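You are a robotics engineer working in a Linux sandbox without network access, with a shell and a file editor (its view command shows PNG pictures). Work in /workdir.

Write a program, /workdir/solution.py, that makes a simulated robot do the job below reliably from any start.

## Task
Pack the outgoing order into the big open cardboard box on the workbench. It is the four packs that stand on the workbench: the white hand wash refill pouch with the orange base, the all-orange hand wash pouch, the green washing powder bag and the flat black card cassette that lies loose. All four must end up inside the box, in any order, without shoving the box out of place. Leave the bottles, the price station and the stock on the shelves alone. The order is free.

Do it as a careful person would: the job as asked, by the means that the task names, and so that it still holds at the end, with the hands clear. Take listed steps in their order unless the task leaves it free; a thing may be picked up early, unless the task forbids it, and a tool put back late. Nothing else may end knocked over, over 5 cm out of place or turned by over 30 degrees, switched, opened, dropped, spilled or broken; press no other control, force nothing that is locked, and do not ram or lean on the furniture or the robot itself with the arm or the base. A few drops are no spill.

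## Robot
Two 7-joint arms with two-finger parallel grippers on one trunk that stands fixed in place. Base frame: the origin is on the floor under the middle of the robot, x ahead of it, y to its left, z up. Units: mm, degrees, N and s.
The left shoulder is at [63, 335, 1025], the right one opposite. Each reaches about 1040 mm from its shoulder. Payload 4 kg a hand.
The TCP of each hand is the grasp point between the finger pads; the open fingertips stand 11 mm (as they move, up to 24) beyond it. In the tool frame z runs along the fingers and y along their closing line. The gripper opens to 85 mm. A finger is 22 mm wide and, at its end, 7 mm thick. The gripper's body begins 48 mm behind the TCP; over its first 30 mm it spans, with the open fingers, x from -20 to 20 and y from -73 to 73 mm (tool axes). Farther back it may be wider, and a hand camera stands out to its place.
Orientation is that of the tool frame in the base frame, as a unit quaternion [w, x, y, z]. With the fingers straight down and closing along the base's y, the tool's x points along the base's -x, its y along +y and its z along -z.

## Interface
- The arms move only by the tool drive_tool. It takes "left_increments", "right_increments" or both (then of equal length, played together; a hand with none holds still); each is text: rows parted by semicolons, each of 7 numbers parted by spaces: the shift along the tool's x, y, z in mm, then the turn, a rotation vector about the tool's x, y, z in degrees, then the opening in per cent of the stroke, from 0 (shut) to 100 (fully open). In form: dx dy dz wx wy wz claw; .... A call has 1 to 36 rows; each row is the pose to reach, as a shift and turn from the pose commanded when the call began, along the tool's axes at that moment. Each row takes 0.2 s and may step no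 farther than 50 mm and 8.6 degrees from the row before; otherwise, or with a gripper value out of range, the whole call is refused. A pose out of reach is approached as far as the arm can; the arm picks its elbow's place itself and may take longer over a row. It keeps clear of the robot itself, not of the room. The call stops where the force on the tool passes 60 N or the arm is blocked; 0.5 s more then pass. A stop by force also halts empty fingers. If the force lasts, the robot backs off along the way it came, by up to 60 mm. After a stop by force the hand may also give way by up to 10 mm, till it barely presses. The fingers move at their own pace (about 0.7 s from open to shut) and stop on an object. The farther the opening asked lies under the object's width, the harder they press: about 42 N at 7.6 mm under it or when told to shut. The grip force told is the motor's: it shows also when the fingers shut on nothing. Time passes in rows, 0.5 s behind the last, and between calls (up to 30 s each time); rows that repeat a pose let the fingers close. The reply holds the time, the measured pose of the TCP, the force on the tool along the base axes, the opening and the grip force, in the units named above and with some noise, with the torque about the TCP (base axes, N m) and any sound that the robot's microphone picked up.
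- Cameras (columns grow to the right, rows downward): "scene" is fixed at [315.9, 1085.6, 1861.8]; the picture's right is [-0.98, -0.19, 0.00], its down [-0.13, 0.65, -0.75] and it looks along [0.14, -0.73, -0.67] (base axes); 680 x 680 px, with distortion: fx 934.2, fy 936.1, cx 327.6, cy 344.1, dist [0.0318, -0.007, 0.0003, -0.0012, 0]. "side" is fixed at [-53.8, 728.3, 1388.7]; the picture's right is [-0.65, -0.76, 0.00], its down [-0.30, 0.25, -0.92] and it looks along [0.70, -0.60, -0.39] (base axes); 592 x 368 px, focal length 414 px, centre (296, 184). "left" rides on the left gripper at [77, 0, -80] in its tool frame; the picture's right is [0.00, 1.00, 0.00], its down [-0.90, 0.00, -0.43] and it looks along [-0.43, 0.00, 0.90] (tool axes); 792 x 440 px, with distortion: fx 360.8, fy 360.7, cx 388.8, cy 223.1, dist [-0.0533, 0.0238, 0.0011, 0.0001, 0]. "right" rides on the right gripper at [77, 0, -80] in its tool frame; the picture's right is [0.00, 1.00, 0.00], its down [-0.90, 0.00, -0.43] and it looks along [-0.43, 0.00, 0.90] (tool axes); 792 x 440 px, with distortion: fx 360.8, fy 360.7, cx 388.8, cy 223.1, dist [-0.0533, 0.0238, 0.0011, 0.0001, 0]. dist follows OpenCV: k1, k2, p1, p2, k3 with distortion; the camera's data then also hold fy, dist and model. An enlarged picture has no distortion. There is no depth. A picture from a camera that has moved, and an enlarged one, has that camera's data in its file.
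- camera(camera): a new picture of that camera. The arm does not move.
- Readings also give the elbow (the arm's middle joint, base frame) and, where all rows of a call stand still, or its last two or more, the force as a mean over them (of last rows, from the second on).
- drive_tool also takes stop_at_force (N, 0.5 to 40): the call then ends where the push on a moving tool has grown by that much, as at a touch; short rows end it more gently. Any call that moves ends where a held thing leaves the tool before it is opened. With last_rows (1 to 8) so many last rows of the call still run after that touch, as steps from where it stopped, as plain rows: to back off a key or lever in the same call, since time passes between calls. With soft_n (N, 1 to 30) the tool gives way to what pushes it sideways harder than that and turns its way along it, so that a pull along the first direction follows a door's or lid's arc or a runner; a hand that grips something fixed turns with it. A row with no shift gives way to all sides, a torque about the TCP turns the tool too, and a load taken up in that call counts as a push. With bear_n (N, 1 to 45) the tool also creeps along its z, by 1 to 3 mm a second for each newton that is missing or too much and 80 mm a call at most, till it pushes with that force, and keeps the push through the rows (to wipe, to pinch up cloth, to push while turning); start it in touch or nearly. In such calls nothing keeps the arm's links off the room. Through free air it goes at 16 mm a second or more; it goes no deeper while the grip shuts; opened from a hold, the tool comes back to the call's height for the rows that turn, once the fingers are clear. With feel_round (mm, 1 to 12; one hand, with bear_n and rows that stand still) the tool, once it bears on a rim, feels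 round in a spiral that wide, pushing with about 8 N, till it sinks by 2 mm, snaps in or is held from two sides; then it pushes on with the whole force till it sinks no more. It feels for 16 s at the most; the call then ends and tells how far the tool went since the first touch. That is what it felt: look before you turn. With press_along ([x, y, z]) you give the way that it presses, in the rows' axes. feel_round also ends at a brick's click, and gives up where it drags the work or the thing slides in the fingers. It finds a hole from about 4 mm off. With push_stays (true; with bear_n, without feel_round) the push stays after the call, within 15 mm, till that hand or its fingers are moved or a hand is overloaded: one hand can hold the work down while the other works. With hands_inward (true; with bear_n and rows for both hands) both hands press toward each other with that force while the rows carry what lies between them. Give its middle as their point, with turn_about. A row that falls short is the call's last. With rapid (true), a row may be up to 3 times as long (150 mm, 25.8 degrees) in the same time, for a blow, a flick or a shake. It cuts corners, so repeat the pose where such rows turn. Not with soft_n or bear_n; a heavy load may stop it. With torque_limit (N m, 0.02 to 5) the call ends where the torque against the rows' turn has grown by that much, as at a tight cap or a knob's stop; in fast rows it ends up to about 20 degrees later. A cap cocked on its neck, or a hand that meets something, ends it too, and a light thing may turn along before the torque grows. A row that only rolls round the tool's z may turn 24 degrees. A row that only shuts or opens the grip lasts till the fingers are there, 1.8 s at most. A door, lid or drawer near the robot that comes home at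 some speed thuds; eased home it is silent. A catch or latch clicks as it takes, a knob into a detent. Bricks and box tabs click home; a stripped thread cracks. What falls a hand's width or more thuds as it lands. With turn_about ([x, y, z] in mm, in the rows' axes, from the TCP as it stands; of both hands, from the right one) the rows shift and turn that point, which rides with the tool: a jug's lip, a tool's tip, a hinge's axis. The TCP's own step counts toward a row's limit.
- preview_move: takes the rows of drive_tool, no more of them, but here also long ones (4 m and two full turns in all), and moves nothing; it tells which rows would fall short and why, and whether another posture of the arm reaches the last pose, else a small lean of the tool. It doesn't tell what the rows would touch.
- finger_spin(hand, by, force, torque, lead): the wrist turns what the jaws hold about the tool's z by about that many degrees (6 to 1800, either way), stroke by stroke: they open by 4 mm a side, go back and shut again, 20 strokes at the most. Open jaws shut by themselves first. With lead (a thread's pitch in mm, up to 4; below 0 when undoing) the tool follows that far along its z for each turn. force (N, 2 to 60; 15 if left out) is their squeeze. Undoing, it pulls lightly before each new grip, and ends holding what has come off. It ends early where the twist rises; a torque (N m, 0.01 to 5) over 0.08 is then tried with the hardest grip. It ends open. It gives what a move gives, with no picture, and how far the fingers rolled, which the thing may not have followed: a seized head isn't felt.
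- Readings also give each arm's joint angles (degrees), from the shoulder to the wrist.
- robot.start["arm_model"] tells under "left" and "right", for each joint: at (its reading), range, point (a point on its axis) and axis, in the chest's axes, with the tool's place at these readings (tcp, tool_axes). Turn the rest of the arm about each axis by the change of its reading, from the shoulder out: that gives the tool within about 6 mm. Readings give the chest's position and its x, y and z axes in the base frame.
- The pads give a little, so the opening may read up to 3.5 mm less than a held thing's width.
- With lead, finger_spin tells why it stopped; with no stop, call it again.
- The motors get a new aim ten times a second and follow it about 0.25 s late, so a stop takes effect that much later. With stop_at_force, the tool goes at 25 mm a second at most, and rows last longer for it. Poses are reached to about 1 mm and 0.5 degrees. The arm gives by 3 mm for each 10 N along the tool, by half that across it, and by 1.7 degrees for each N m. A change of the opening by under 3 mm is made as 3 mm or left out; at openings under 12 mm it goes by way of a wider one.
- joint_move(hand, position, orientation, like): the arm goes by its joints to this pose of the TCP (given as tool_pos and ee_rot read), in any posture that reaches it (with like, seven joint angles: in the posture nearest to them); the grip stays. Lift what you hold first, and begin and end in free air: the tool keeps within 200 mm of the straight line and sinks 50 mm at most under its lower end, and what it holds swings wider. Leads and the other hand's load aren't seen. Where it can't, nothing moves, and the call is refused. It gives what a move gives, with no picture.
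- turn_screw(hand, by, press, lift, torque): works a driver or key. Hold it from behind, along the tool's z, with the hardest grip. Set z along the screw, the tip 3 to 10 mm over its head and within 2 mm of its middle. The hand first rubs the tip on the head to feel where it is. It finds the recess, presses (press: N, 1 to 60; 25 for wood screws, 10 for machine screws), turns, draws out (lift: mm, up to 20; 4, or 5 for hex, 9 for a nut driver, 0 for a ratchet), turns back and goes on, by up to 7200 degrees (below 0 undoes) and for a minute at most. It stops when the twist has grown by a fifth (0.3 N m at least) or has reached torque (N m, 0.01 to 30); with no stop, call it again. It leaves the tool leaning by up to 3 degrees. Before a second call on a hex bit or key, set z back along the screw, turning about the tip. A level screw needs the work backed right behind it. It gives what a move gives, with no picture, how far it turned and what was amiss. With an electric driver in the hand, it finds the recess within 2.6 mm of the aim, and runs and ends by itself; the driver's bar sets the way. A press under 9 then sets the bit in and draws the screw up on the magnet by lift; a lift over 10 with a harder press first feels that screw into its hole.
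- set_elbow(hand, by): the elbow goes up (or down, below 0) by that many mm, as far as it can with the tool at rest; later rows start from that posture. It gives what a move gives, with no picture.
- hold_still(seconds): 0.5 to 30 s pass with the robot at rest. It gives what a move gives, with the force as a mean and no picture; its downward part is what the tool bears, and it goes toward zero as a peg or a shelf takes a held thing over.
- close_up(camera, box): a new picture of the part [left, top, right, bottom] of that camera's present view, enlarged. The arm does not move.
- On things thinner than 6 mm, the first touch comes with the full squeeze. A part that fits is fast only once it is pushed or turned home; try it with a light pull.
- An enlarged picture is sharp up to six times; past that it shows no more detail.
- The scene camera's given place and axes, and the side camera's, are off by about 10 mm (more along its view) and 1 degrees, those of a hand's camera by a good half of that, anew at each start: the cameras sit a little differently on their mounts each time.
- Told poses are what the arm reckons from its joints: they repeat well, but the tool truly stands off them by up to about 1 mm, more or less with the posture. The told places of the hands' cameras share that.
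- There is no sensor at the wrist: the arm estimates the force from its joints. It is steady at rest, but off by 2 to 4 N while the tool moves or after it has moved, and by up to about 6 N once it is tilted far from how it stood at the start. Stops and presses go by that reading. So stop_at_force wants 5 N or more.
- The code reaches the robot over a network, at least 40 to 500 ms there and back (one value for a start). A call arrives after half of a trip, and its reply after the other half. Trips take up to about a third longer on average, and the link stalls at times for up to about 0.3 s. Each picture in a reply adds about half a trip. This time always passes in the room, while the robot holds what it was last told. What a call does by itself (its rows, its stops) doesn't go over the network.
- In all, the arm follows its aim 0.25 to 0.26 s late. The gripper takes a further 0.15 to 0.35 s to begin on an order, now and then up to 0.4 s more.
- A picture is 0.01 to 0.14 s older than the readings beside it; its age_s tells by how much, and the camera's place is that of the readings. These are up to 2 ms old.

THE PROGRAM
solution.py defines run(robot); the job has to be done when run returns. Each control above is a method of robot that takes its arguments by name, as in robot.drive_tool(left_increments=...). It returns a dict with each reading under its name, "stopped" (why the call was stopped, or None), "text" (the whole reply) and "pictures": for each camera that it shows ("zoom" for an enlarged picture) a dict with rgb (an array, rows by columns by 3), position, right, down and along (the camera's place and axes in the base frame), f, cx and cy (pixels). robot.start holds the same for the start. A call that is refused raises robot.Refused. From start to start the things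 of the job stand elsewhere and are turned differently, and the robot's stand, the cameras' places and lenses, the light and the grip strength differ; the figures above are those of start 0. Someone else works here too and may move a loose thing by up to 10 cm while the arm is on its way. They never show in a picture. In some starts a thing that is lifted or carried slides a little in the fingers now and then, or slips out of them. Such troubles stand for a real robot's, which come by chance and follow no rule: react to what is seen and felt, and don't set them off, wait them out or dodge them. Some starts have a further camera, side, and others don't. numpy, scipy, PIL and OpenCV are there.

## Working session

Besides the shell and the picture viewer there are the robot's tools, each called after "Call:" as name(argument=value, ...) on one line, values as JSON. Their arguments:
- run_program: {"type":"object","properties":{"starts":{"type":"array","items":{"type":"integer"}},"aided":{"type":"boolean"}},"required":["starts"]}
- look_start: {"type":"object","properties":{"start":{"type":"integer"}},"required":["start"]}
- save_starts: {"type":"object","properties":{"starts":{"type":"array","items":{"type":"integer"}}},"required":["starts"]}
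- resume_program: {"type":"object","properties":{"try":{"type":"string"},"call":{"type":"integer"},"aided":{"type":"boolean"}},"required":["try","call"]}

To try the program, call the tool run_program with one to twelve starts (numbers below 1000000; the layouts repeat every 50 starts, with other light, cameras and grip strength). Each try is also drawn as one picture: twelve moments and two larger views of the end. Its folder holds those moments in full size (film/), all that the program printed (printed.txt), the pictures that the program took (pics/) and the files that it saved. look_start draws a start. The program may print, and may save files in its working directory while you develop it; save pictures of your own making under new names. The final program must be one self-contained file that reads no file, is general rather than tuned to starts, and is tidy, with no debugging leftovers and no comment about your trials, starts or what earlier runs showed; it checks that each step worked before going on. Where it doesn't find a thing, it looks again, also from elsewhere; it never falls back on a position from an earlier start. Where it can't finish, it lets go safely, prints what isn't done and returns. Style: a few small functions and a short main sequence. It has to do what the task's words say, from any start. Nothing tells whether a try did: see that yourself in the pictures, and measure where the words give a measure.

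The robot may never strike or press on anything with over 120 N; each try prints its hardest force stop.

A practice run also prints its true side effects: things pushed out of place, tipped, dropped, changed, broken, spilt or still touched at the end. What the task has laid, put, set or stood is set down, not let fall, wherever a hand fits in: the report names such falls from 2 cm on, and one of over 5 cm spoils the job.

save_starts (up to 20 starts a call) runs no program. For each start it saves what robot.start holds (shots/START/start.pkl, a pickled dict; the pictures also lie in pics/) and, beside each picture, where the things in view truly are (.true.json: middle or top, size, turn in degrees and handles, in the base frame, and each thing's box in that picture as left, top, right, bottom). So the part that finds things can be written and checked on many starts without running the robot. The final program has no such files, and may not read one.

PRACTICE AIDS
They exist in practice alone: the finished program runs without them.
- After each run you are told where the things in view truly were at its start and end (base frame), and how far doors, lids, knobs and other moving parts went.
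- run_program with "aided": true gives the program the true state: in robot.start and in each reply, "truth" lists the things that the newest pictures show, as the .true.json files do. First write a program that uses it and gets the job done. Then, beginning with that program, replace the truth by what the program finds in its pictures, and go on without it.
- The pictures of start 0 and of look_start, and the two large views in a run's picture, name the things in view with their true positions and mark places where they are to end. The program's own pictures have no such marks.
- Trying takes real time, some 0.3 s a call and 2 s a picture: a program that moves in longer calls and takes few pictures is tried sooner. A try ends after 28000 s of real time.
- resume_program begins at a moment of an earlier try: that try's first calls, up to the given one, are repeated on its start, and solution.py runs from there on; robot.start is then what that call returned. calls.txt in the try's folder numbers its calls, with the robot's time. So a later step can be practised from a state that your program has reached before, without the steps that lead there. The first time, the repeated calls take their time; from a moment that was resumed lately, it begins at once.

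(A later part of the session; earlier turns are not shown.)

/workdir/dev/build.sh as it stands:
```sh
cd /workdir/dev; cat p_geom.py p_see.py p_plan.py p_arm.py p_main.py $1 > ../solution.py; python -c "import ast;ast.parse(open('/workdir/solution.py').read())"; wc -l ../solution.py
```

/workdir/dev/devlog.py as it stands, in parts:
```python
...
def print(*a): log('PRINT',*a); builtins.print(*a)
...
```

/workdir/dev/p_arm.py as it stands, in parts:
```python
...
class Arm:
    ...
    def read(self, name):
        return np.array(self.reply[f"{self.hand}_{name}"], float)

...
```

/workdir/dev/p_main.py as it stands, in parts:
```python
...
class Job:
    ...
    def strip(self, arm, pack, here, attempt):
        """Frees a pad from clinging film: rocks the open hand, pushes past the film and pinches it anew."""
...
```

```bash
cd /workdir/dev; cat p_see.py; cat devlog.py
```

```text
# ---------------------------------------------------------------- seeing

class Camera:
    """A hand camera, with the error of its mount and the look of the bench in its colours."""

    def __init__(self):
        self.offset, self.wood = np.zeros(6), np.zeros(3)


class View:
    """A picture without distortion; `free` marks what the fingers do not hide."""

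    def __init__(self, picture, camera):
        self.camera = camera
        self.position = np.array(picture["position"])
        self.axes = np.array([picture[k] for k in ("right", "down", "along")])
        self.lens = np.array([[picture["f"], 0, picture["cx"]], [0, picture["fy"], picture["cy"]], [0, 0, 1]])
        self.rgb = cv2.undistort(picture["rgb"], self.lens, np.array(picture["dist"]))
        v, u = np.indices(self.rgb.shape[:2])
        x, y = (u - picture["cx"]) / picture["f"], (v - picture["cy"]) / picture["fy"] - .2
        fingers = (y > 0) & (abs(x) > .31 + .3 * y) & (abs(x) < .47 + 1.25 * y)
        self.free = cv2.erode(np.uint8(self.rgb.any(2) & ~fingers), np.ones((9, 9)), borderValue=0)
        r, g, b = cv2.split(np.log(cv2.GaussianBlur(np.float32(self.rgb), (0, 0), 1) + 6))
        self.tones = cv2.merge([r - b, g - (r + b) / 2, (r + g + b) / 3])

    def mount(self, offset):
        turn = Rotation.from_rotvec(offset[3:], degrees=True).as_matrix()
        return self.position + offset[:3] @ self.axes, turn.T @ self.axes

    def project(self, points):
        position, axes = self.mount(self.camera.offset)
        seen = np.float32(points - position) @ np.float32(self.lens @ axes).T
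        return seen[..., :2] / np.maximum(seen[..., 2:], 1)

    def index(self, pixels):
        row, column = (np.clip(pixels[..., 1 - k] + .5, 0, self.free.shape[k] - 1).astype(int) for k in (0, 1))
        return row * self.free.shape[1] + column

    def shows(self, thing, box):
        """The pixels in which a thing can appear: those in the box's mouth if it is packed, else the others."""
        if thing is box:
            return self.free.ravel()
        position, axes = self.mount(self.camera.offset)
        v, u = np.indices(self.free.shape)
        rays = np.dstack([u, v, np.ones_like(u)]) @ np.linalg.inv(self.lens).T @ axes
        depth = (position[2] - RIM) / np.maximum(-rays[..., 2:], 1e-3)
        mouth = inside(position + depth * rays, box) & (position[2] > RIM)
        return (self.free * (mouth == thing.packed)).ravel()

    @cached_property
    def evidence(self):
        """Pixel by pixel, blurred and sharp: the colours that the things have, then the edges by their direction."""
        warm, green, light = np.moveaxis(self.tones - self.camera.wood, -1, 0)
        cool = ramp(warm, -.06, -.14) * ramp(warm, -.7, -.5)
        colours = {"white": cool * ramp(green, .02, -.01) * ramp(light, -1.2, -.7),
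                   "green": np.maximum(cool * ramp(green, .01, .04), ramp(warm, .35, .15) * ramp(green, .05, .1)),
                   "orange": ramp(warm, .1, .35),
                   "vivid": ramp(warm, .55, .9),
                   "black": ramp(warm, -.05, -.2) * ramp(light - cv2.GaussianBlur(light, (0, 0), 12), 0, -.2),
                   "card": ramp(warm, -.2, -.08) * ramp(warm, .7, .4)}
        dx, dy = (cv2.Sobel(self.tones * np.float32([1, 2, 1.5]), -1, *order) / 8 for order in ((1, 0), (0, 1)))
        power = cv2.GaussianBlur((dx * dx + dy * dy).sum(2), (0, 0), 5) + .02 ** 2
        edges = [(dy * dy - dx * dx).sum(2) / power, -2 * (dx * dy).sum(2) / power]
        maps = np.float32(np.dstack([colours[name] for name in COLOURS] + edges) * self.free[..., None])
        return [np.float16(m).reshape(-1, maps.shape[2]) for m in (cv2.GaussianBlur(maps, (0, 0), 4), maps)]


def shared_points(views):
    """For each point that two views share: the numbers of the views, and its ray in each."""
    sift, rays, marks = cv2.SIFT_create(2500, contrastThreshold=.02), [], []
    for view in views:
        points, described = sift.detectAndCompute(view.rgb, view.free)
        rays.append(unit(np.array([(*point.pt, 1) for point in points]) @ np.linalg.inv(view.lens).T))
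        marks.append(described)
    return np.array([(i, j, *rays[i][best.queryIdx], *rays[j][best.trainIdx])
                     for j in range(len(views)) for i in range(j)
                     for best, second in cv2.BFMatcher().knnMatch(marks[i], marks[j], k=2)
                     if best.distance < .75 * second.distance])


def meet(mounts, pairs):
    """By how many pixels each pair of rays misses, how high over the bench they meet, and whether that is of use."""
    positions, axes = (np.array(part) for part in zip(*mounts))
    i, j = pairs[:, :2].T.astype(int)
    a, b = (pairs[:, None, 2:5] @ axes[i])[:, 0], (pairs[:, None, 5:] @ axes[j])[:, 0]
    base, normal = positions[j] - positions[i], np.cross(a, b)
    depths = np.array([dot(np.cross(base, ray), normal) / (dot(normal, normal) + 1e-9) for ray in (b, a)])
    miss = 360 * dot(base, unit(normal)) / (np.hypot(*depths) + 1e-9)
    return miss, positions[i, 2] + a[:, 2] * depths[0] - BENCH, (depths.min(0) > 180) & (dot(normal, normal) > .01)


def bench_tone(views):
    bench = np.mgrid[480:900:10, -450:450:10, BENCH:BENCH + 1].reshape(3, -1).T
    spots = [(view, view.index(view.project(bench))) for view in views]
    tones = np.vstack([view.tones.reshape(-1, 3)[at[view.free.flat[at] > 0]] for view, at in spots])
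    return np.median(tones[tones[:, 2] > np.median(tones[:, 2])], 0)


def calibrate(views, cameras):
    """Finds how the hand cameras sit on their mounts, and what colour each gives the bench."""
    def mounts(offsets):
        return [view.mount(offsets.reshape(-1, 6)[cameras.index(view.camera)]) for view in views]

    def errors(offsets):
        miss, height, _ = meet(mounts(offsets), pairs)
        return np.r_[miss, height[on_bench] / 5, offsets / spread]

    spread = np.tile([5, 5, 5, .5, .5, .5], len(cameras))
    offsets, on_bench, pairs = 0 * spread, [], shared_points(views)
    miss, _, usable = meet(mounts(offsets), pairs)
    pairs = pairs[usable & (abs(miss) < 10)]
    for scale in (3, 1, .5):
        offsets = least_squares(errors, offsets, loss="cauchy", f_scale=scale, x_scale=spread).x
        on_bench = abs(meet(mounts(offsets), pairs)[1]) < 10
    for camera, offset in zip(cameras, offsets.reshape(-1, 6)):
        camera.offset = offset
        camera.wood = bench_tone([view for view in views if view.camera is camera])


def ring(half_x, half_y, z, steps):
    corners = np.array([(half_x * x, half_y * y, z) for x, y in ((1, 1), (-1, 1), (-1, -1), (1, -1), (1, 1))])
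    return np.vstack([corners[0], between(corners, steps)])


def outline(thing):
    """Chains of points along a thing's edges, and spots on and round it by the colours that they may show."""
    w, t, h = thing.size
    top = FLOOR + h if thing.packed else BENCH + h
    if thing.name == "box":
        rims = [ring(w / 2 + out, t / 2 + out, RIM, 6) for out in (-1, 3, 7)]
        return rims, {"card": rims[1][1::2]}
    if not thing.soft:
        label = ring(45.5, 25, top, 4)
        return [label], {"black": ring(w / 2 - 6, t / 2 - 6, top, 2)[1:], "white": ring(33, 8, top, 2)[1:]}
    side = np.array([(w / 2 - inset, 0, top - down)
                     for down, inset in ((0, 0), (20, 1), (40, 3), (60, 6), (85, 9), (110, 12))])
    seam, brand, middle = ([(x * (w / 2 - 9 - down / 10), 0, top - down) for x in (-1, -.33, .33, 1)]
                           for down in (7, 35, 110))
    base = [(x, y * (t / 2 - 8), top - h + 20) for x in (-20, 20) for y in (-1, 1)]
    orange = "vivid" if thing.packed else "orange"
    spots = {"green": {"green": seam + brand + base, "green white": middle},
             "orange": {orange: middle + base, f"{orange} white": seam + brand},
             "white": {"white": seam, f"white {orange}": brand + middle, orange: base}}[thing.name]
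    if not thing.packed:
        spots["card"] = ring(w / 2 + 15, t / 2 + 35, BENCH, 2)[1:]
    return [np.linspace(side[0], side[0] * [-1, 1, 1], 13), side, side * [-1, 1, 1]], spots


def matcher(thing, views, box):
    """A function that tells how well the views agree with the thing standing at given poses."""
    chains, spots = outline(thing)
    points = np.vstack([*chains, *spots.values()])
    ends = np.cumsum([len(chain) for chain in chains])
    starts = np.setdiff1d(np.arange(ends[-1]), ends - 1)
    kinds = [kind for kind in spots for _ in spots[kind]]
    wanted = np.float32([[colour in kind for colour in COLOURS] for kind in kinds])
    groups = np.float32([[(kind == group) / len(spots[group]) for group in spots] for kind in kinds])
    masks = [view.shows(thing, box) for view in views]

    def match(poses, sharp):
        world = placed(points, poses)
        edges, colours, edges_seen, colours_seen = 0, 0, .15 * len(views), .15 * len(views)
        for view, mask in zip(views, masks):
            pixels, maps = view.project(world), view.evidence[sharp]
            step = pixels[:, starts + 1] - pixels[:, starts]
            dx, dy = step[..., 0], step[..., 1]
            edge, spot = view.index(pixels[:, starts] + step / 2), view.index(pixels[:, ends[-1]:])
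            along = (maps[edge, -2] * (dx * dx - dy * dy) + maps[edge, -1] * 2 * dx * dy) / (dx * dx + dy * dy + 4)
            edges += (2 * np.tanh(along / 2) * mask[edge]).mean(1)
            edges_seen += mask[edge].mean(1)
            colours += dot(maps[spot, :-2], wanted) * mask[spot] @ groups
            colours_seen += mask[spot] @ groups
        return (edges / edges_seen + .3) * (colours / colours_seen + .05).prod(1) ** (1 / len(spots))

    return match


def locate(thing, views, box, others, near, span):
    """The pose within a span of a given one that fits the views best, and how well it does."""
    match, span = matcher(thing, views, box), np.array(span)
    grid = (12, 12, 6 if thing is box else 12)
    steps = [np.linspace(-half, half, int(half / step) * 2 + 3) for half, step in zip(span, grid)]
    poses = near + np.stack(np.meshgrid(*steps), -1).reshape(-1, 3)
    feet = placed(np.array([(x * (thing.size[0] / 2 - 30), 0, BENCH) for x in (-1, 0, 1)]), poses)
    free = (clearance(feet, 0, others) > 20) & (abs(poses - BENCH_MIDDLE) <= BENCH_SPAN)[:, :2].all(1)
    poses = poses[free if thing is box else free & (inside(poses, box) == thing.packed)]
    if not len(poses):
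        return near, 0
    scores = np.concatenate([match(part, 0) for part in np.array_split(poses, len(poses) // 4000 + 1)])
    for count, spread in ((500, 5), (250, 4), (100, 3), (40, 2), (20, 1.5), (10, 1), (5, .5)):
        shifts = spread * np.vstack([np.zeros(3), RANDOM.standard_normal((5000 // count, 3))])
        guesses = np.clip(poses[np.argsort(-scores)[:count], None] + shifts, near - span, near + span)
        scores = match(guesses.reshape(-1, 3), 1).reshape(len(guesses), -1)
        poses, scores = guesses[np.arange(len(guesses)), scores.argmax(1)], scores.max(1)
    return poses[scores.argmax()], scores.max()


import pickle, time, builtins, traceback
np.set_printoptions(precision=1, suppress=True, linewidth=200)
NAMES={'cassette':'card cassette','white':'hand wash refill pouch','orange':'sandal hand wash pouch','green':'washing powder bag','box':'open cardboard box'}
TRUTH={}; STATE={'n':0,'tag':'','t':0}
def log(*a):
    with open('log.txt','a') as f: builtins.print(*a,file=f)
def print(*a): log('PRINT',*a); builtins.print(*a)
def _look(self):
    r=self.robot.camera(camera=self.hand)
    for t in r.get('truth') or []: TRUTH[t['name']]=t
    p=dict(r['pictures'][self.hand]); p['rgb']=cv2.imencode('.png',p['rgb'])[1]; STATE['n']+=1
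    import sys; tag=sys._getframe(1).f_code.co_name
    if tag=='look_round': tag=sys._getframe(2).f_code.co_name
    pickle.dump({'pic':p,'pose':self.pose,'hand':self.hand,'gap':self.gap,'truth':dict(TRUTH),'cam':(self.camera.offset,self.camera.wood),
                 'things':[(t.name,t.pose,t.packed) for t in (STATE['job'].box,*STATE['job'].packs)]},open(f"v{STATE['n']:03d}_{tag}.pkl",'wb'))
    return View(r['pictures'][self.hand],self.camera)
Arm.look=_look
_locate=locate
def locate(thing,views,*a,**k):
    p,s=_locate(thing,views,*a,**k); t=TRUTH.get(NAMES[thing.name]); e=''
    if t and p is not None: e=f"err {np.array([*turned(p[:2]-t['centre'][:2],-p[2]),wrap(p[2]-t.get('yaw',np.nan),180)])} z{t['centre'][2]:.0f}"
    log(f"  loc v{STATE['n']} {thing.name}{' IN' if thing.packed else ''} n={len(views)} {p} s={s:.2f} was {thing.pose} {e}"); return p,s
locate=locate
def swivel(a):
    p=a.pose; reach=p[:3]-WRIST*tool_axes(p)[2]-shoulder(a.hand); out=unit(reach); ac=unit(np.cross([0,0,1],out)); e=a.read('elbow')-shoulder(a.hand)
    return np.degrees(np.arctan2(e@ac,e@np.cross(out,ac)))
_drive=Arm.drive
def _d(self,poses,**o):
    ok=_drive(self,poses,**o); import sys; fr=sys._getframe(1)
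    while fr.f_code.co_name in('move','grip','settle','drags','<lambda>','<genexpr>','drive'): fr=fr.f_back
    f=fr.f_code.co_name.replace('strip','let_go')
    err=self.pose-poses[-1]; x=''
    for t in self.reply.get('truth') or []: TRUTH[t['name']]=t
    if f in('carry','lower','let_go') and STATE.get('pack') and TRUTH:
        c=np.array(TRUTH[NAMES[STATE['pack']]]['centre']); b=TRUTH[NAMES['box']]
        cu=turned(np.array(TRUTH[NAMES[STATE['pack']]].get('corners',[c]))-self.pose[:3],-self.pose[3])[0]
        x=f" ext={cu.min():.0f}:{cu.max():.0f} uvz={np.r_[turned(c[:2]-self.pose[:2],-self.pose[3]),c[2]-self.pose[2]].round().astype(int)} box={b['centre'][:2]}{b.get('yaw')}"
    if 1:
        log(f"    {f} t={self.reply['time_s']:.0f} {self.hand[0]} {self.pose} err={err[:3]}{'' if np.abs(err[3:]).max()<2 else err[3:]} F={self.read('force')} w={self.read('width')} j={self.read('joint angles').round().astype(int)} sw={swivel(self):.0f}{x} {'' if ok else 'STOP '+(self.reply['stopped'] or '           short')[11:70]}")
    return ok
Arm.drive=_d
_travel=Arm.travel
def _t(self,pose):
    _travel(self,pose); err=self.pose-pose
    log(f"    travel t={self.reply['time_s']:.0f} {self.hand[0]} {self.pose} err={err[:3]} j={self.read('joint angles').round().astype(int)} sw={swivel(self):.0f} {'STOP '+self.reply['stopped'] if self.reply['stopped'] else ''}")
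Arm.travel=_t
_schedule=schedule
def schedule(*a):
    t=time.process_time(); o=_schedule(*a); sp=[as_packed(p,a[2]) for p in o]; c=max(trouble(p,a[2],a[1]+sp[:k]+o[k+1:],[],p.plan[None])[0] for k,p in enumerate(o))
    log(f'PLAN {c:.1f} {time.process_time()-t:.0f}s',[p.name for p in o],o[0].plan.round()); return o
for _n in ('take','carry','let_go','tour'):
    def _w(f,n):
        def g(self,*a,**k):
            if n!='tour': STATE['pack']=a[1].name
            r=f(self,*a,**k)
            if n=='take' and r: log('WAY',*[w.round().astype(int) for w in self.way(a[1])[[1,4,6,7]]],'gf',a[0].read('gripper_force'))
            if n!='tour': log(f'{n.upper()} {a[1].name} -> {r if n!="carry" else a[1].packed}')
            else: log('TOUR')
            return r
        return g
    setattr(Job,_n,_w(getattr(Job,_n),_n))
_init=Job.__init__
def _i(self,robot):
    _init(self,robot); STATE['job']=self
    for t in robot.start.get('truth') or []: TRUTH[t['name']]=t
    pickle.dump({h:robot.start['pictures'][h]|{'rgb':cv2.imencode('.png',robot.start['pictures'][h]['rgb'])[1]} for h in SIDE},open('v000_start.pkl','wb'))
Job.__init__=_i
_run=run
def run(robot):
    try: _run(robot)
    except Exception: log('CRASH',traceback.format_exc())
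    log('END',[(p.name,p.pose) for p in STATE['job'].known()])
```

```bash
cd /workdir/dev; sh build.sh; diff ../solution.py bak5/solution_clean.py && echo same; ls /workdir; ls /workdir/runs 2>/dev/null | tail -30; cat sm.py; cat vm.py
```

```text
923 ../solution.py
same
dev
pics
runs
shots
solution.py
start0
068_start122
068_start123
068_start168
069_start124
069_start125
069_start126
069_start127
069_start128
069_start129
069_start130
070_start40
070_start41
070_start42
070_start43
070_start44
071_start42
072_start42
073_start42
074_start42
075_start42
076_start42
077_start42
078_start45
078_start46
078_start47
078_start48
078_start49
079_start47
080_start47
081_start47
import sys,re,glob
import numpy as np
def nums(s): return np.array(re.findall(r'-?\d+\.?\d*|nan',s),float)
for run in sys.argv[1:]:
  for d in sorted(glob.glob(f'/workdir/runs/{run}*'),key=lambda d:(d.split('_')[0],int(d.split('start')[1]))):
    nlg=0; out=[]; maxsw=0; ins={}
    for l in open(d+'/log.txt'):
        l=l.rstrip()
        m=re.search(r'sw=(-?\d+)',l)
        if m: maxsw=max(maxsw,abs(float(m[1])))
        if l.startswith('  loc'):
            m=re.match(r'  loc v(\d+) (\w+)( IN)? n=(\d+) (\[[^\]]*\]) s=(\S+) was (None|\[[^\]]*\]) ?(err (\[[^\]]*\]))?',l)
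            e=nums(m[9]) if m[9] else np.zeros(3); n=int(m[4]); s=float(m[6]); big=np.nanmax(np.abs(e))
            if m[3]: ins.setdefault(m[2][0],[]).append(f'{s:.1f}/{np.hypot(*e[:2]):.0f}')
            elif n<3 and m[2]!='box': out.append(f'{m[2][0].upper() if n==2 else m[2][0]}{s:.1f}'+(f'!v{m[1]}{e.round().tolist()}' if big>6 else ''))
            elif n>2 and (s<.5 or big>9) and not (m[2] in('white','orange') and big>60 and s>.4): out.append(f'S:{m[2]}{s:.2f}{e.round().tolist()}')
            elif n==2 and big>7: out.append(f'box{s:.1f}{e.round().tolist()}')
        elif l.startswith('PLAN'):
            c=float(l.split()[1]); 
            if c>4: out.append('P'+'/'.join(l.split()[1:3]))
        elif l.startswith(('TAKE','LOWER','LET_GO','CARRY')):
            if l.endswith('False'): out.append(l.replace(' -> False','✗'))
            elif l.startswith('CARRY'): out.append('✓')
            elif l.startswith('LET_GO'):
                if nlg>7: out.append(f'SNAG{nlg}')
                nlg=0
        elif l.lstrip().startswith('let_go'): nlg+=1
        elif l.startswith('TOUR'): out.append('T')
        elif l.startswith(('PRINT','CRASH','Trace','  File','Value','Type','Index','Attr')): out.append(l[:150])
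        elif 'STOP' in l and not l.lstrip().startswith(('lower',)):
            out.append('STOP@'+l.split()[0]+l.split()[1]+('(slip)' if 'held' in l or 'left the' in l else ''))
        elif l.lstrip().startswith(('carry','take','travel','rise')):
            e=nums(re.search(r'err=(\[[^\]]*\])',l)[1])
            if np.abs(e).max()>5: out.append('short@'+l.split()[0]+l.split()[1]+str(e.round().tolist()))
    print(d.split('/')[-1],' '.join(out),f'sw{maxsw:.0f}',' '.join(k+':'+','.join(v) for k,v in ins.items()))
"""montage of logged views: vm.py out cols width run_dir n n n ..."""
import sys,glob
from common import *
from sheet import sheet
out,cols,w,d=sys.argv[1],int(sys.argv[2]),int(sys.argv[3]),sys.argv[4]
ims=[]
for n in sys.argv[5:]:
    f=glob.glob(f'/workdir/runs/{d}/v{int(n):03d}_*.pkl')[0]; im=rec(f)['pic']['rgb'][...,::-1].copy()
    cv2.putText(im,f.split('/')[-1][:-4],(5,22),0,0.7,(0,255,255),2); ims.append(im)
cv2.imwrite(out,sheet(ims,cols,w))
```

```bash
cd /workdir/dev; cat x11.py; for r in 079 080 081; do echo == $r; ls ../runs/${r}_start47 | head -20; cat ../runs/${r}_start47/printed.txt | head -50; done
```

```text
np.set_printoptions(precision=1, suppress=True, linewidth=200)
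def show(a,tag,name='refill'):
    r=a.robot.camera(camera=a.hand); t=[t for t in r['truth'] if name in t['name']]
    x=''
    if t:
        c=np.array(t[0]['centre']); p=a.pose
        x=f"uvz={np.r_[turned(c[:2]-p[:2],-p[3]),c[2]].round()} top={[np.r_[turned(np.array(k[:2])-p[:2],-p[3]),k[2]].round().tolist() for k in t[0].get('corners',[])]}"
    print(tag,f"t={a.reply['time_s']:.0f}",a.pose,'F',a.read('force'),'T',a.read('wrist_torque'),'w',a.read('width'),x,(a.reply.get('stopped') or '')[:50])
def run(robot):
    a=Arm(robot,'right'); a.gap=55 if a.read('width')>30 else 0; show(a,'start')
    a.reply=robot.hold_still(seconds=.6); show(a,'still')
    if a.gap:
        here=a.pose
        for h in range(15,130,15):
            a.move(here+h*UP,step=8); f=a.read('force'); a.reply=robot.hold_still(seconds=.6); show(a,f'up{h} {f}')
== 079
calls.txt
film
film.png
pics
printed.txt
solution.py
start t=243 [ 561.2  158.8 1218.5    3.    29.8   11.1] F [ -0.8  -0.2 -11.2] T [ 0.1 -0.4  0.1] w 1.7 uvz=[   4.    6. 1146.] top=[[55.0, -12.0, 1260.0], [64.0, 30.0, 1041.0], [-24.0, 37.0, 1050.0], [-65.0, -15.0, 1251.0]] 
still t=244 [ 561.5  158.7 1218.7    2.8   29.9   11. ] F [ -0.6  -0.3 -11.1] T [ 0.1 -0.5  0.1] w 1.7 uvz=[   5.    5. 1147.] top=[[55.0, -9.0, 1262.0], [67.0, 26.0, 1042.0], [-28.0, 29.0, 1114.0], [-65.0, -14.0, 1252.0]] 
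== 080
calls.txt
film
film.png
pics
printed.txt
solution.py
start t=246 [581.8 185.7 998.7   3.8  21.2   3.4] F [-1.4  1.5 -0.7] T [0.  0.  0.2] w 1.7 uvz=[ -8.  -0. 928.] top=[[60.0, -11.0, 1031.0], [26.0, 29.0, 878.0], [-50.0, 22.0, 834.0], [-49.0, -27.0, 850.0]] 
still t=247 [582.2 185.8 998.1   3.7  21.3   3.5] F [ 0.   1.5 -2.1] T [ 0.  -0.2  0.1] w 1.7 uvz=[ -8.  -0. 926.] top=[[61.0, -5.0, 1030.0], [24.0, 30.0, 876.0], [-60.0, 7.0, 833.0], [-49.0, -29.0, 848.0]] 
== 081
calls.txt
film
film.png
pics
printed.txt
solution.py
start t=253 [581.9 187.3 975.1   3.4  21.5   3.3] F [-1.8  2.3 -1.2] T [-0.1 -0.3  0. ] w 54.8 uvz=[ -7.  14. 906.] top=[[63.0, 27.0, 1012.0], [-32.0, 43.0, 888.0], [-62.0, -9.0, 798.0], [20.0, -20.0, 830.0]] 
still t=255 [582.  187.3 975.2   3.4  21.7   3.3] F [-1.8  2.2 -1.3] T [-0.1 -0.3  0. ] w 54.8 uvz=[ -7.  14. 907.] top=[[63.0, 27.0, 1012.0], [-32.0, 44.0, 888.0], [-62.0, -9.0, 799.0], [20.0, -20.0, 830.0]] 
up15 [-2.2 -0.6 -5.4] t=257 [582.7 185.8 984.4   3.4  20.8   2.6] F [-2.2 -0.6 -5.6] T [ 0.1 -0.4 -0.2] w 54.8 uvz=[ -7.  16. 912.] top=[[64.0, 26.0, 1018.0], [-32.0, 45.0, 894.0], [-63.0, -3.0, 804.0], [19.0, -18.0, 831.0]] 
up30 [-1.2  0.2 -3.2] t=260 [ 582.5  187.2 1005.3    3.3   21.3    3.5] F [-1.1  0.2 -3.1] T [ 0.2 -0.4 -0. ] w 54.8 uvz=[ -8.  17. 904.] top=[[57.0, 29.0, 1013.0], [-30.0, 49.0, 883.0], [-59.0, -4.0, 794.0], [20.0, -20.0, 830.0]] 
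up45 [-1.9  1.  -3.1] t=263 [ 581.9  187.7 1020.4    3.5   21.9    3.4] F [-1.9  1.  -3.1] T [-0.  -0.5  0. ] w 54.8 uvz=[ -7.  18. 903.] top=[[59.0, 26.0, 1011.0], [59.0, 29.0, 1011.0], [-64.0, 27.0, 1016.0], [-51.0, -15.0, 829.0]] 
up60 [-0.2  0.3 -2.1] t=266 [ 581.9  186.6 1035.6    3.3   21.5    3.1] F [ 0.5  0.2 -1.8] T [0.1 0.  0. ] w 54.8 uvz=[ -8.  21. 903.] top=[[31.0, -14.0, 821.0], [57.0, 32.0, 1010.0], [-65.0, 29.0, 1015.0], [-51.0, -15.0, 828.0]] 
up75 [-0.9 -0.3 -3.9] t=269 [ 581.8  187.6 1050.6    3.5   21.8    3.6] F [-1.1 -0.6 -5.1] T [ 0.1 -0.6 -0.2] w 54.8 uvz=[ -9.  24. 878.] top=[[58.0, 28.0, 986.0], [-34.0, 55.0, 846.0], [-64.0, 12.0, 769.0], [10.0, -10.0, 797.0]] 
up90 [-0.1  0.2 -5. ] t=271 [ 582.   187.1 1065.3    3.4   21.5    3.2] F [ 0.   0.2 -5. ] T [-0.  -0.3 -0. ] w 54.8 uvz=[-10.  25. 878.] top=[[58.0, 29.0, 986.0], [-34.0, 55.0, 846.0], [-64.0, 13.0, 769.0], [9.0, -10.0, 797.0]] 
up105 [-0.9  0.2 -4.4] t=274 [ 582.   187.1 1079.9    3.4   21.5    3.2] F [-0.7  0.2 -4.5] T [ 0.  -0.4  0. ] w 54.8 uvz=[-10.  25. 878.] top=[[58.0, 29.0, 986.0], [-34.0, 55.0, 846.0], [-64.0, 13.0, 769.0], [9.0, -10.0, 797.0]] 
up120 [-2.4  0.7 -3.1] t=277 [ 582.2  187.1 1095.3    3.4   21.5    3.3] F [-2.3  0.6 -3.1] T [ 0.1 -0.5 -0.1] w 54.8 uvz=[-10.  25. 878.] top=[[58.0, 29.0, 986.0], [-34.0, 55.0, 846.0], [-65.0, 13.0, 769.0], [9.0, -10.0, 797.0]] 
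```

```bash
cd /workdir/dev; for r in 071 072 073 074 075 076 077; do echo == $r; cat ../runs/${r}_start42/printed.txt | cut -c1-260 | head -24; done; cat x10.py
```

```text
== 071
== 072
173.0 [591.3, 176.9, 980.8] [-22.   1.  -4.] [0.5, -0.4, -8.8] 7.2 40.0 
[584.0, 183.0, 915.0] [[639.0, 197.0, 821.0], [540.0, 241.0, 816.0], [516.0, 192.0, 1016.0], [650.0, 124.0, 1013.0]]
[583.0, 182.0, 916.0] [[636.0, 193.0, 821.0], [539.0, 239.0, 816.0], [516.0, 194.0, 1018.0], [651.0, 126.0, 1015.0]]
== 073
178.0 [589.4, 176.7, 942.8] [-22.   1.  -3.] [0.9, -1.7, 0.9] 54.7 0.5 
[579.0, 201.0, 875.0] [[636.0, 208.0, 782.0], [518.0, 237.0, 769.0], [503.0, 217.0, 986.0], [649.0, 158.0, 981.0]]
[576.0, 199.0, 876.0] [[655.0, 171.0, 949.0], [507.0, 230.0, 772.0], [504.0, 202.0, 990.0], [655.0, 161.0, 978.0]]
== 074
186.2 [589.9, 177.2, 987.3] [-22.   1.  -4.] [-0.5, -0.2, 0.4] 54.7 0.1 
[568.0, 201.0, 876.0] [[623.0, 221.0, 783.0], [520.0, 239.0, 771.0], [491.0, 199.0, 986.0], [646.0, 172.0, 981.0]]
[568.0, 201.0, 876.0] [[623.0, 221.0, 783.0], [520.0, 239.0, 771.0], [491.0, 199.0, 986.0], [646.0, 172.0, 981.0]]
== 075
193.9 [583.2, 178.3, 1205.8] [-22.   2.  -9.] [-1.0, 0.1, 1.2] 54.7 0.0 
[571.0, 77.0, 808.0] [[669.0, -2.0, 799.0], [610.0, 198.0, 791.0], [482.0, 168.0, 824.0], [532.0, -38.0, 850.0]]
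[571.0, 77.0, 808.0] [[669.0, -2.0, 799.0], [610.0, 198.0, 791.0], [482.0, 168.0, 824.0], [532.0, -38.0, 850.0]]
== 076
191.6 [589.3, 177.6, 1017.6] [-22.   1.  -4.] [0.3, -1.1, 0.5] 54.7 0.1 
[571.0, 77.0, 808.0] [[669.0, -2.0, 799.0], [610.0, 198.0, 791.0], [482.0, 168.0, 824.0], [532.0, -38.0, 850.0]]
[571.0, 77.0, 808.0] [[669.0, -2.0, 799.0], [610.0, 198.0, 791.0], [482.0, 168.0, 824.0], [532.0, -38.0, 850.0]]
== 077
188.9 [590.1, 177.2, 1003.0] [-22.   1.  -4.] [0.7, 0.5, 1.9] 54.7 0.1 
[573.0, 72.0, 808.0] [[662.0, -2.0, 794.0], [620.0, 190.0, 801.0], [492.0, 166.0, 840.0], [535.0, -39.0, 834.0]]
[571.0, 77.0, 808.0] [[669.0, -2.0, 799.0], [610.0, 198.0, 791.0], [482.0, 168.0, 824.0], [532.0, -38.0, 850.0]]
def state(a,name,tag):
    for t in a.reply.get('truth') or []: TRUTH[t['name']]=t
    t=TRUTH[NAMES[name]]; log(name,tag,a.pose,'w',a.read('width'),'F',a.read('force'),t['centre'],t.get('top_z'),(a.reply['stopped'] or '')[:60])
def stand(robot,hand,name,top,base,across,inset,bear,tilt):
    a=Arm(robot,hand); a.reply=robot.hold_still(seconds=.5)
    d=unit(top-base); az=np.degrees(np.arctan2(d[1],d[0])); out=bearing(hand,top)
    az=out+wrap(az+(0 if across else 90)-out,180)
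    p=np.r_[top-(inset+10)*d,860,az,tilt,0]
    a.travel(p+[-60,0,200,0,10,0]); a.move(p); a.move(p-100*UP,step=8,stop_at_force=8); state(a,name,'down')
    a.drive(np.array([a.pose]*8),bear_n=bear); state(a,name,'press'); a.gap=0; a.drive(np.array([a.pose]*10),bear_n=bear); state(a,name,'pinch')
    cv2.imwrite(f'x_{name}0.png',a.look().rgb[...,::-1])
    here=a.pose; r=np.linalg.norm(here[:2]-base)-10
    arc=[np.r_[here[:2]-d*(r-25)*(1-np.cos(t)),here[2]+r*np.sin(t),here[3:]] for t in np.radians([15,30,45,60,75,90])]
    a.move(*arc[:3],step=12); state(a,name,'half'); a.move(*arc[3:],step=12); state(a,name,'up')
    cv2.imwrite(f'x_{name}1.png',a.look().rgb[...,::-1])
    a.move(a.pose+25*UP,step=8); state(a,name,'lift'); a.settle(a.pose-80*UP,6); state(a,name,'set'); a.grip(55); state(a,name,'open'); a.move(a.pose+80*UP,step=8); a.rise(); a.grip(85); state(a,name,'end')
    a.travel(np.array([500,450,1320,10,38,0.])*a.mirror)
@guard
def run(robot):
    A=np.array
    stand(robot,'right','orange',A([724,-580.]),A([531,-466.]),True,40,20,15)
    stand(robot,'left','green',A([840,336.]),A([660,456.]),True,40,20,25)
    stand(robot,'right','white',A([1025,-412.]),A([813,-348.]),True,70,20,42)
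```

```bash
cd /workdir/dev; cat > t_hang.py <<'E'
import re,glob,sys
import numpy as np
def nums(s): return np.array(re.findall(r'-?\d+\.?\d*|nan',s),float)
rows=[]
for d in sorted(glob.glob('/workdir/runs/0[56]*')):
    try: L=open(d+'/log.txt').read().split('\n')
    except: continue
    cur=[]
    for l in L:
        s=l.strip()
        if s.startswith('WAY'): cur=[]
        elif s.startswith(('carry','lower','let_go')):
            F=nums(re.search(r'F=(\[[^\]]*\])',l)[1]); z=nums(re.search(r' [lr] (\[[^\]]*\])',l)[1])[2]
            m=re.search(r'uvz=(\[[^\]]*\])',l); cz=nums(m[1])[2]+z if m else np.nan
            cur.append((s.split()[0],-F[2],z,cz))
        elif s.startswith('LET_GO') and 'cassette' not in s:
            c=[x for x in cur if x[0]=='carry']; lo=[x for x in cur if x[0]=='lower']; lg=[x for x in cur if x[0]=='let_go']
            if c and lo: rows.append((d.split('/')[-1],s.split()[1],c[-1][1],lo[0][1],len(lg),[round(x[1],1) for x in lg[1:6]],[round(x[3]) if x[3]==x[3] else 0 for x in lg[:8]]))
print(len(rows))
for name in('green','orange','white'):
    R=[r for r in rows if r[1]==name]; a=np.array([(r[2],r[3]) for r in R]); e=np.array([max(r[5]) for r in R if r[4]<=7])
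    print(name,len(R),'over',np.percentile(a[:,0],[0,5,50,95,100]).round(1),'near',np.percentile(a[:,1],[0,5,50,95,100]).round(1),'diff',np.percentile(a[:,0]-a[:,1],[0,5,50,95,100]).round(1),'empty max',np.percentile(e,[0,5,50,95,100]).round(1))
    ok=[r for r in R if r[4]<=7]
    for f,n in ((lambda r:(r[2]+r[3])/2,'mean'),(lambda r:r[2],'over'),(lambda r:max(r[2],r[3]),'max')):
        print('   margin',n,np.percentile([f(r)-max(r[5]) for r in ok],[0,5,50,95,100]).round(1))
for r in rows:
    if r[4]>7: print(r)
E
python t_hang.py
```

```text
215
green 72 over [ 6.4  8.  10.1 11.9 12.3] near [ 6.9  7.5 10.  11.7 13.2] diff [-3.  -1.7  0.2  2.1  3.4] empty max [-1.9 -1.2  1.4  3.7  4.8]
   margin mean [ 5.8  7.   8.5 10.1 10.6]
   margin over [ 5.5  7.1  8.7 10.6 11.3]
   margin max [ 6.4  7.4  9.2 10.8 11.3]
orange 71 over [ 4.5  5.7  7.7  9.3 11.9] near [ 4.6  5.4  7.   9.4 11.1] diff [-2.2 -1.3  0.5  2.4  4.5] empty max [-1.2 -0.1  1.6  3.4  4.1]
   margin mean [4.1 4.4 6.  7.2 9.4]
   margin over [3.8 4.4 6.2 7.7 9.8]
   margin max [4.3 4.8 6.4 7.8 9.8]
white 72 over [ 5.2  5.8  8.   9.6 11.8] near [4.7 5.5 7.6 9.1 9.8] diff [-1.8 -1.1  0.5  2.3  3.9] empty max [-1.4 -0.5  1.4  3.1  4.7]
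   margin mean [4.5 4.9 6.3 7.4 7.9]
   margin over [4.4 5.2 6.5 8.  8.6]
   margin max [5.2 5.4 6.6 8.  8.6]
('051_start10', 'green', np.float64(8.1), np.float64(9.5), 12, [np.float64(10.7), np.float64(3.9), np.float64(-1.0), np.float64(-0.5), np.float64(-0.5)], [877, 888, 877, 875, 875, 875, 875, 875])
('052_start14', 'white', np.float64(8.4), np.float64(8.2), 12, [np.float64(9.5), np.float64(6.9), np.float64(-1.2), np.float64(3.6), np.float64(1.5)], [881, 893, 881, 878, 878, 877, 877, 877])
('052_start19', 'white', np.float64(7.9), np.float64(9.0), 18, [np.float64(7.9), np.float64(7.0), np.float64(-2.4), np.float64(7.4), np.float64(4.4)], [880, 892, 882, 876, 880, 879, 877, 896])
('052_start23', 'green', np.float64(10.0), np.float64(10.2), 18, [np.float64(10.1), np.float64(4.8), np.float64(-6.1), np.float64(-1.6), np.float64(3.2)], [878, 887, 878, 873, 874, 876, 875, 886])
('053_start34', 'white', np.float64(9.2), np.float64(8.1), 12, [np.float64(7.5), np.float64(3.0), np.float64(0.1), np.float64(1.5), np.float64(0.4)], [880, 881, 878, 877, 877, 877, 877, 877])
('054_start27', 'green', np.float64(10.4), np.float64(9.6), 12, [np.float64(8.0), np.float64(1.3), np.float64(-0.8), np.float64(0.9), np.float64(0.8)], [878, 880, 877, 875, 875, 875, 875, 875])
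('054_start34', 'white', np.float64(7.7), np.float64(6.1), 13, [np.float64(2.7), np.float64(6.9), np.float64(-4.2), np.float64(-1.8), np.float64(0.1)], [878, 879, 882, 875, 876, 877, 877, 877])
('057_start22', 'orange', np.float64(8.4), np.float64(7.4), 12, [np.float64(6.6), np.float64(-0.1), np.float64(-0.7), np.float64(0.5), np.float64(0.4)], [880, 881, 877, 877, 878, 878, 878, 878])
('058_start36', 'orange', np.float64(5.9), np.float64(7.2), 13, [np.float64(8.3), np.float64(3.6), np.float64(-2.7), np.float64(-0.2), np.float64(-1.1)], [880, 888, 880, 877, 877, 877, 877, 878])
('061_start74', 'green', np.float64(11.1), np.float64(10.4), 20, [np.float64(12.6), np.float64(5.6), np.float64(-7.9), np.float64(-6.6), np.float64(2.6)], [877, 882, 879, 877, 877, 879, 877, 878])
('061_start89', 'orange', np.float64(4.5), np.float64(6.0), 13, [np.float64(7.3), np.float64(1.1), np.float64(-2.8), np.float64(-0.6), np.float64(-1.2)], [880, 884, 878, 877, 877, 878, 878, 878])
('067_start114', 'green', np.float64(9.5), np.float64(8.5), 26, [np.float64(6.1), np.float64(2.1), np.float64(-3.3), np.float64(2.4), np.float64(2.4)], [884, 888, 884, 878, 884, 879, 879, 886])
('069_start127', 'white', np.float64(9.3), np.float64(7.6), 19, [np.float64(9.2), np.float64(3.4), np.float64(-5.7), np.float64(-0.9), np.float64(1.2)], [879, 886, 878, 874, 876, 877, 876, 883])
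```

```bash
cd /workdir/dev; cat > t_top.py <<'E'
import re,glob,sys
import numpy as np
def nums(s): return np.array(re.findall(r'-?\d+\.?\d*|nan',s),float)
rows=[]
for d in sorted(glob.glob('/workdir/runs/0[56]*')):
    try: L=open(d+'/log.txt').read().split('\n')
    except: continue
    cur=[]
    for l in L:
        s=l.strip()
        if s.startswith('WAY'): cur=[]
        elif s.startswith(('carry','lower','let_go')):
            F=nums(re.search(r'F=(\[[^\]]*\])',l)[1]); p=nums(re.search(r' [lr] (\[[^\]]*\])',l)[1])
            m=re.search(r'uvz=(\[[^\]]*\])',l)
            if m: cur.append((s.split()[0],-F[2],p,nums(m[1]),float(re.search(r'w=(\S+)',l)[1])))
        elif s.startswith('LET_GO green'):
            c=[x for x in cur if x[0]=='carry']; lo=[x for x in cur if x[0]=='lower']; lg=[x for x in cur if x[0]=='let_go']
            if c and lo and lg:
                z=[x[2][2]+x[3][2] for x in lg]
                print(d.split('/')[-1],'tilt,lean',lo[-1][2][4:].round().astype(int),'z',round(lo[-1][2][2]),'F',round(lo[-1][1]),'v',[int(x[3][1]) for x in lo],[int(x[3][1]) for x in lg[:7]],'u',int(lo[-1][3][0]),'cz',round(lo[-1][2][2]+lo[-1][3][2]),round(z[0]),round(z[-1]),'TOPPLE' if z[-1]<865 else '')
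E
python t_top.py
```

```text
051_start10 tilt,lean [12 -1] z 958 F 5 v [-6, -7] [-20, -21, -20, -9, -8, -6, -7] u 3 cz 876 877 875 
051_start11 tilt,lean [22  3] z 963 F 4 v [0, 2] [-2, 0, -2, -2, -2, -2] u -8 cz 879 875 875 
051_start12 tilt,lean [12  0] z 949 F 5 v [-1, 1] [11, 8, 8, 8, 8, 9] u -1 cz 877 875 875 
051_start13 tilt,lean [13  0] z 941 F 3 v [1, 1, 0] [2, 2, 1, 2, 1, 2] u -1 cz 875 875 875 
051_start18 tilt,lean [31 -2] z 959 F 3 v [4, 5] [7, 10, 12, 13, 14, 15] u 4 cz 876 875 875 
051_start35 tilt,lean [38  7] z 970 F 7 v [9, 10] [17, 19, 20, 21, 21, 21] u -4 cz 876 875 875 
052_start14 tilt,lean [21 -3] z 963 F 4 v [-5, 1] [-14, 4, 1, 2, 2, 2] u 1 cz 877 878 875 
052_start15 tilt,lean [37  6] z 966 F 7 v [2, 4, 4] [11, 11, 12, 12, 14, 13] u 5 cz 878 875 876 
052_start16 tilt,lean [10 -2] z 946 F 4 v [-2, -3, -2] [-2, -2, 0, 0, 1, 1] u 5 cz 875 875 875 
052_start17 tilt,lean [13  1] z 969 F 4 v [2, 3] [-2, -1, -1, -1, 0, -1] u -4 cz 876 875 876 
052_start19 tilt,lean [14  0] z 974 F 6 v [4, 3, 3] [4, 3, 2, 4, 3, 3] u -7 cz 876 875 875 
052_start20 tilt,lean [16  1] z 965 F 6 v [0, 1, 1] [0, 0, 0, -1, -1, -1] u -3 cz 876 875 875 
052_start21 tilt,lean [15  0] z 956 F 6 v [-2, 0] [-13, -1, -3, -4, -4, -4] u -1 cz 876 877 875 
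052_start23 tilt,lean [11  0] z 956 F 2 v [3, 4] [15, 21, 22, 20, 22, 27, 22] u 13 cz 878 878 875 
053_start24 tilt,lean [43  3] z 975 F 5 v [2, 1, 1, 1] [-1, -2, 0, -1, -1, -1] u 2 cz 887 875 875 
053_start26 tilt,lean [13  0] z 956 F 6 v [-1, 1] [3, 2, 2, 2, 1, 2] u 12 cz 876 875 875 
053_start28 tilt,lean [32  2] z 963 F 7 v [3, 2] [6, 7, 9, 8, 11, 10] u 3 cz 876 875 875 
053_start29 tilt,lean [10  0] z 958 F 4 v [0, 0] [1, 0, 0, 0, -1, 1] u 2 cz 876 875 875 
054_start25 tilt,lean [12  0] z 952 F 4 v [3, 4] [4, 4, 3, 2, 3, 2] u 0 cz 876 874 875 
054_start27 tilt,lean [9 0] z 961 F 5 v [2, 0, 1] [-12, -12, -11, -4, -5, -4, -4] u -14 cz 877 878 876 
054_start31 tilt,lean [33  8] z 965 F 4 v [5, 6, 6] [13, 15, 16, 16, 17, 17] u 3 cz 875 875 875 
054_start32 tilt,lean [12  0] z 950 F 4 v [2, 1] [9, 8, 9, 9, 8, 8] u -3 cz 876 875 875 
054_start33 tilt,lean [37  2] z 956 F 5 v [1, 3] [8, 7, 11, 11, 12, 13] u 7 cz 879 875 876 
054_start34 tilt,lean [24  0] z 973 F 4 v [-6, -3, -3] [-17, 6, 5, 6, 7, 7] u 6 cz 875 876 875 
057_start22 tilt,lean [36  4] z 965 F 4 v [3, 2] [2, 4, 3, 3, 4, 4] u 4 cz 876 874 875 
057_start30 tilt,lean [30  0] z 952 F 4 v [-2, 0] [-7, -8, -8, -8, -8, -9] u 10 cz 877 875 875 
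057_start31 tilt,lean [33  5] z 970 F 5 v [2, 0, 0] [-3, -3, -3, -2, -3, -4] u 19 cz 888 882 883 
057_start36 tilt,lean [31  6] z 965 F 6 v [3, 3] [6, 8, 7, 8, 7, 8] u 7 cz 876 875 874 
057_start38 tilt,lean [55 15] z 991 F 2 v [5, 6, 5] [7, 6, 7, 7, 7, 7] u 1 cz 884 875 875 
057_start8 tilt,lean [33 -9] z 961 F 7 v [-2, -5, -1] [-9, 2, 4, 5, 6, 7] u 7 cz 879 875 875 
058_start0 tilt,lean [12  2] z 959 F 1 v [2, 1, 2] [0, -2, -1, -1, 1, 1, 14] u 2 cz 876 875 876 
058_start1 tilt,lean [11  0] z 945 F 3 v [3, 2, 2] [6, 7, 7, 6, 7, 7, 6] u -3 cz 875 875 875 
058_start2 tilt,lean [12  4] z 948 F 2 v [0, 1, 2] [-2, -2, -1, -2, -2, -3, -9] u -9 cz 877 875 875 
058_start30 tilt,lean [30  0] z 947 F 5 v [-1, -2] [-4, -7, -8, -7, -8, -10, -9] u 6 cz 875 874 875 
058_start36 tilt,lean [31  1] z 962 F 5 v [3, 7] [-8, -33, -35, -37, -38, -38, -39] u 4 cz 880 881 874 
058_start37 tilt,lean [12  1] z 955 F 5 v [-1, 0] [1, 2, 2, 2, 3, 5, 20] u -2 cz 876 875 875 
058_start39 tilt,lean [14  1] z 962 F 6 v [-4, -4] [-17, 5, 3, 3, 4, 4, 5] u -10 cz 882 878 874 
061_start58 tilt,lean [43  9] z 979 F 6 v [7, 17, 5] [11, 10, 10, 11, 10, 10, 17] u 5 cz 878 875 875 
061_start65 tilt,lean [43  2] z 970 F 8 v [3, 4, 3] [8, 11, 11, 14, 14, 14, 6] u 7 cz 882 875 875 
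061_start72 tilt,lean [26  0] z 962 F 5 v [0, -1, -1] [-6, -7, -8, -9, -9, -10, -9] u -2 cz 875 876 875 
061_start74 tilt,lean [34  2] z 967 F 6 v [1, 0] [15, 19, 22, 22, 22, 27, 22] u 4 cz 877 877 874 
061_start88 tilt,lean [ 57 -13] z 990 F 7 v [-6, -6] [-7, -5, -3, -3, -4, -3, -6] u 10 cz 890 875 875 
061_start89 tilt,lean [14  2] z 958 F 3 v [-1, -1, -1] [3, 2, 3, 2, 3, 3, 10] u -4 cz 875 875 875 
062_start103 tilt,lean [13  0] z 946 F 2 v [-2, -2] [-8, -9, -9, -11, -11, -12, -14] u -4 cz 876 875 875 
062_start104 tilt,lean [10  2] z 962 F 7 v [4, 2] [6, 7, 8, 8, 8, 8, 6] u -11 cz 877 875 875 
062_start105 tilt,lean [22  0] z 958 F 4 v [2, 3] [7, 9, 10, 12, 14, 13, 14] u 0 cz 876 875 875 
062_start106 tilt,lean [33 -1] z 958 F 4 v [1, 1] [2, 3, 2, 1, 1, 1, -3] u 13 cz 880 874 875 
062_start107 tilt,lean [14  1] z 950 F 5 v [2, 2] [4, 3, 3, 2, 2, 3, 1] u -8 cz 876 875 875 
062_start109 tilt,lean [46  0] z 964 F 5 v [1, 1] [4, 2, 1, 0, 0, 0, 2] u 7 cz 876 875 875 
062_start110 tilt,lean [11 -1] z 950 F 5 v [4, 5] [19, 20, 25, 27, 39, 37, 17] u 2 cz 878 875 875 
066_start111 tilt,lean [19  7] z 956 F 1 v [5, 11, 7] [15, 17, 17, 19, 18, 20, 28] u 2 cz 876 875 875 
066_start112 tilt,lean [11  0] z 942 F 1 v [5, 5] [16, 16, 16, 14, 16, 15, 15] u -1 cz 876 875 875 
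066_start113 tilt,lean [8 2] z 946 F 4 v [5, 4] [18, 19, 21, 22, 23, 23, 23] u 4 cz 876 875 875 
067_start114 tilt,lean [14  0] z 962 F 2 v [4, 7] [-1, -2, 0, 2, 3, -3, 3] u -2 cz 890 884 874 
067_start115 tilt,lean [34  7] z 963 F 3 v [4, 5, 6] [15, 17, 17, 18, 18, 18, 19] u 4 cz 875 875 876 
067_start116 tilt,lean [11 -1] z 947 F 3 v [-2, 0] [1, 2, 3, 3, 2, 2, -11] u -5 cz 877 875 875 
067_start117 tilt,lean [14  0] z 958 F 3 v [1, 1] [-5, -6, -6, -5, -5, -5, -3] u 3 cz 877 875 875 
067_start118 tilt,lean [25  0] z 957 F 0 v [1, 2, 2] [15, 7, 9, 9, 10, 9, 4] u -1 cz 875 876 875 
067_start138 tilt,lean [48  0] z 968 F 4 v [-2, -2, -2] [0, 0, 2, 2, 1, 2, 3] u 9 cz 879 875 875 
068_start119 tilt,lean [18  0] z 956 F 2 v [1, 0, -1] [-8, -7, -9, -9, -10, -10, -10] u 1 cz 874 875 874 
068_start120 tilt,lean [14 -1] z 945 F 3 v [0, 1, 0] [0, 0, -2, 0, -1, 0, 9] u -2 cz 876 875 875 
068_start121 tilt,lean [15 -1] z 948 F 5 v [2, 2] [10, 10, 11, 11, 10, 10, 6] u -3 cz 877 875 875 
068_start122 tilt,lean [31 -4] z 956 F 3 v [-3, -3, -3] [-8, -10, -10, -12, -12, -13, -17] u 4 cz 875 875 875 
068_start123 tilt,lean [12  2] z 962 F 5 v [-1, 0] [-22, -22, -23, -25, -27, -26, -27] u 16 cz 878 874 875 
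068_start168 tilt,lean [28 -6] z 965 F 4 v [-2, -5] [-15, -17, -18, -20, -20, -19, -12] u -2 cz 876 875 875 
069_start124 tilt,lean [36  1] z 968 F -2 v [0, 3, 3] [7, 3, 5, 6, 5, 5, 4] u -11 cz 875 875 875 
069_start125 tilt,lean [12  0] z 949 F 0 v [-4, 1, 3] [-3, -4, -5, -4, -5, -5, -6] u -1 cz 875 875 875 
069_start126 tilt,lean [14  1] z 959 F -2 v [6, 3, 4] [9, 10, 9, 9, 8, 8, 10] u -6 cz 876 875 875 
069_start127 tilt,lean [12  2] z 949 F 2 v [1, 1, 2] [17, 39, 38, 40, 39, 38, 41] u -14 cz 875 878 875 
069_start128 tilt,lean [32  1] z 960 F 3 v [1, 1] [2, 5, 6, 6, 6, 5, 1] u 18 cz 881 875 875 
069_start129 tilt,lean [12  1] z 947 F 3 v [-1, 0, 0] [-3, -1, -2, -1, -1, -3, -3] u -6 cz 876 875 875 
069_start130 tilt,lean [31 -4] z 960 F 1 v [0, -5, -6] [-13, -14, -15, -16, -16, -16, -9] u 3 cz 875 875 875 
```

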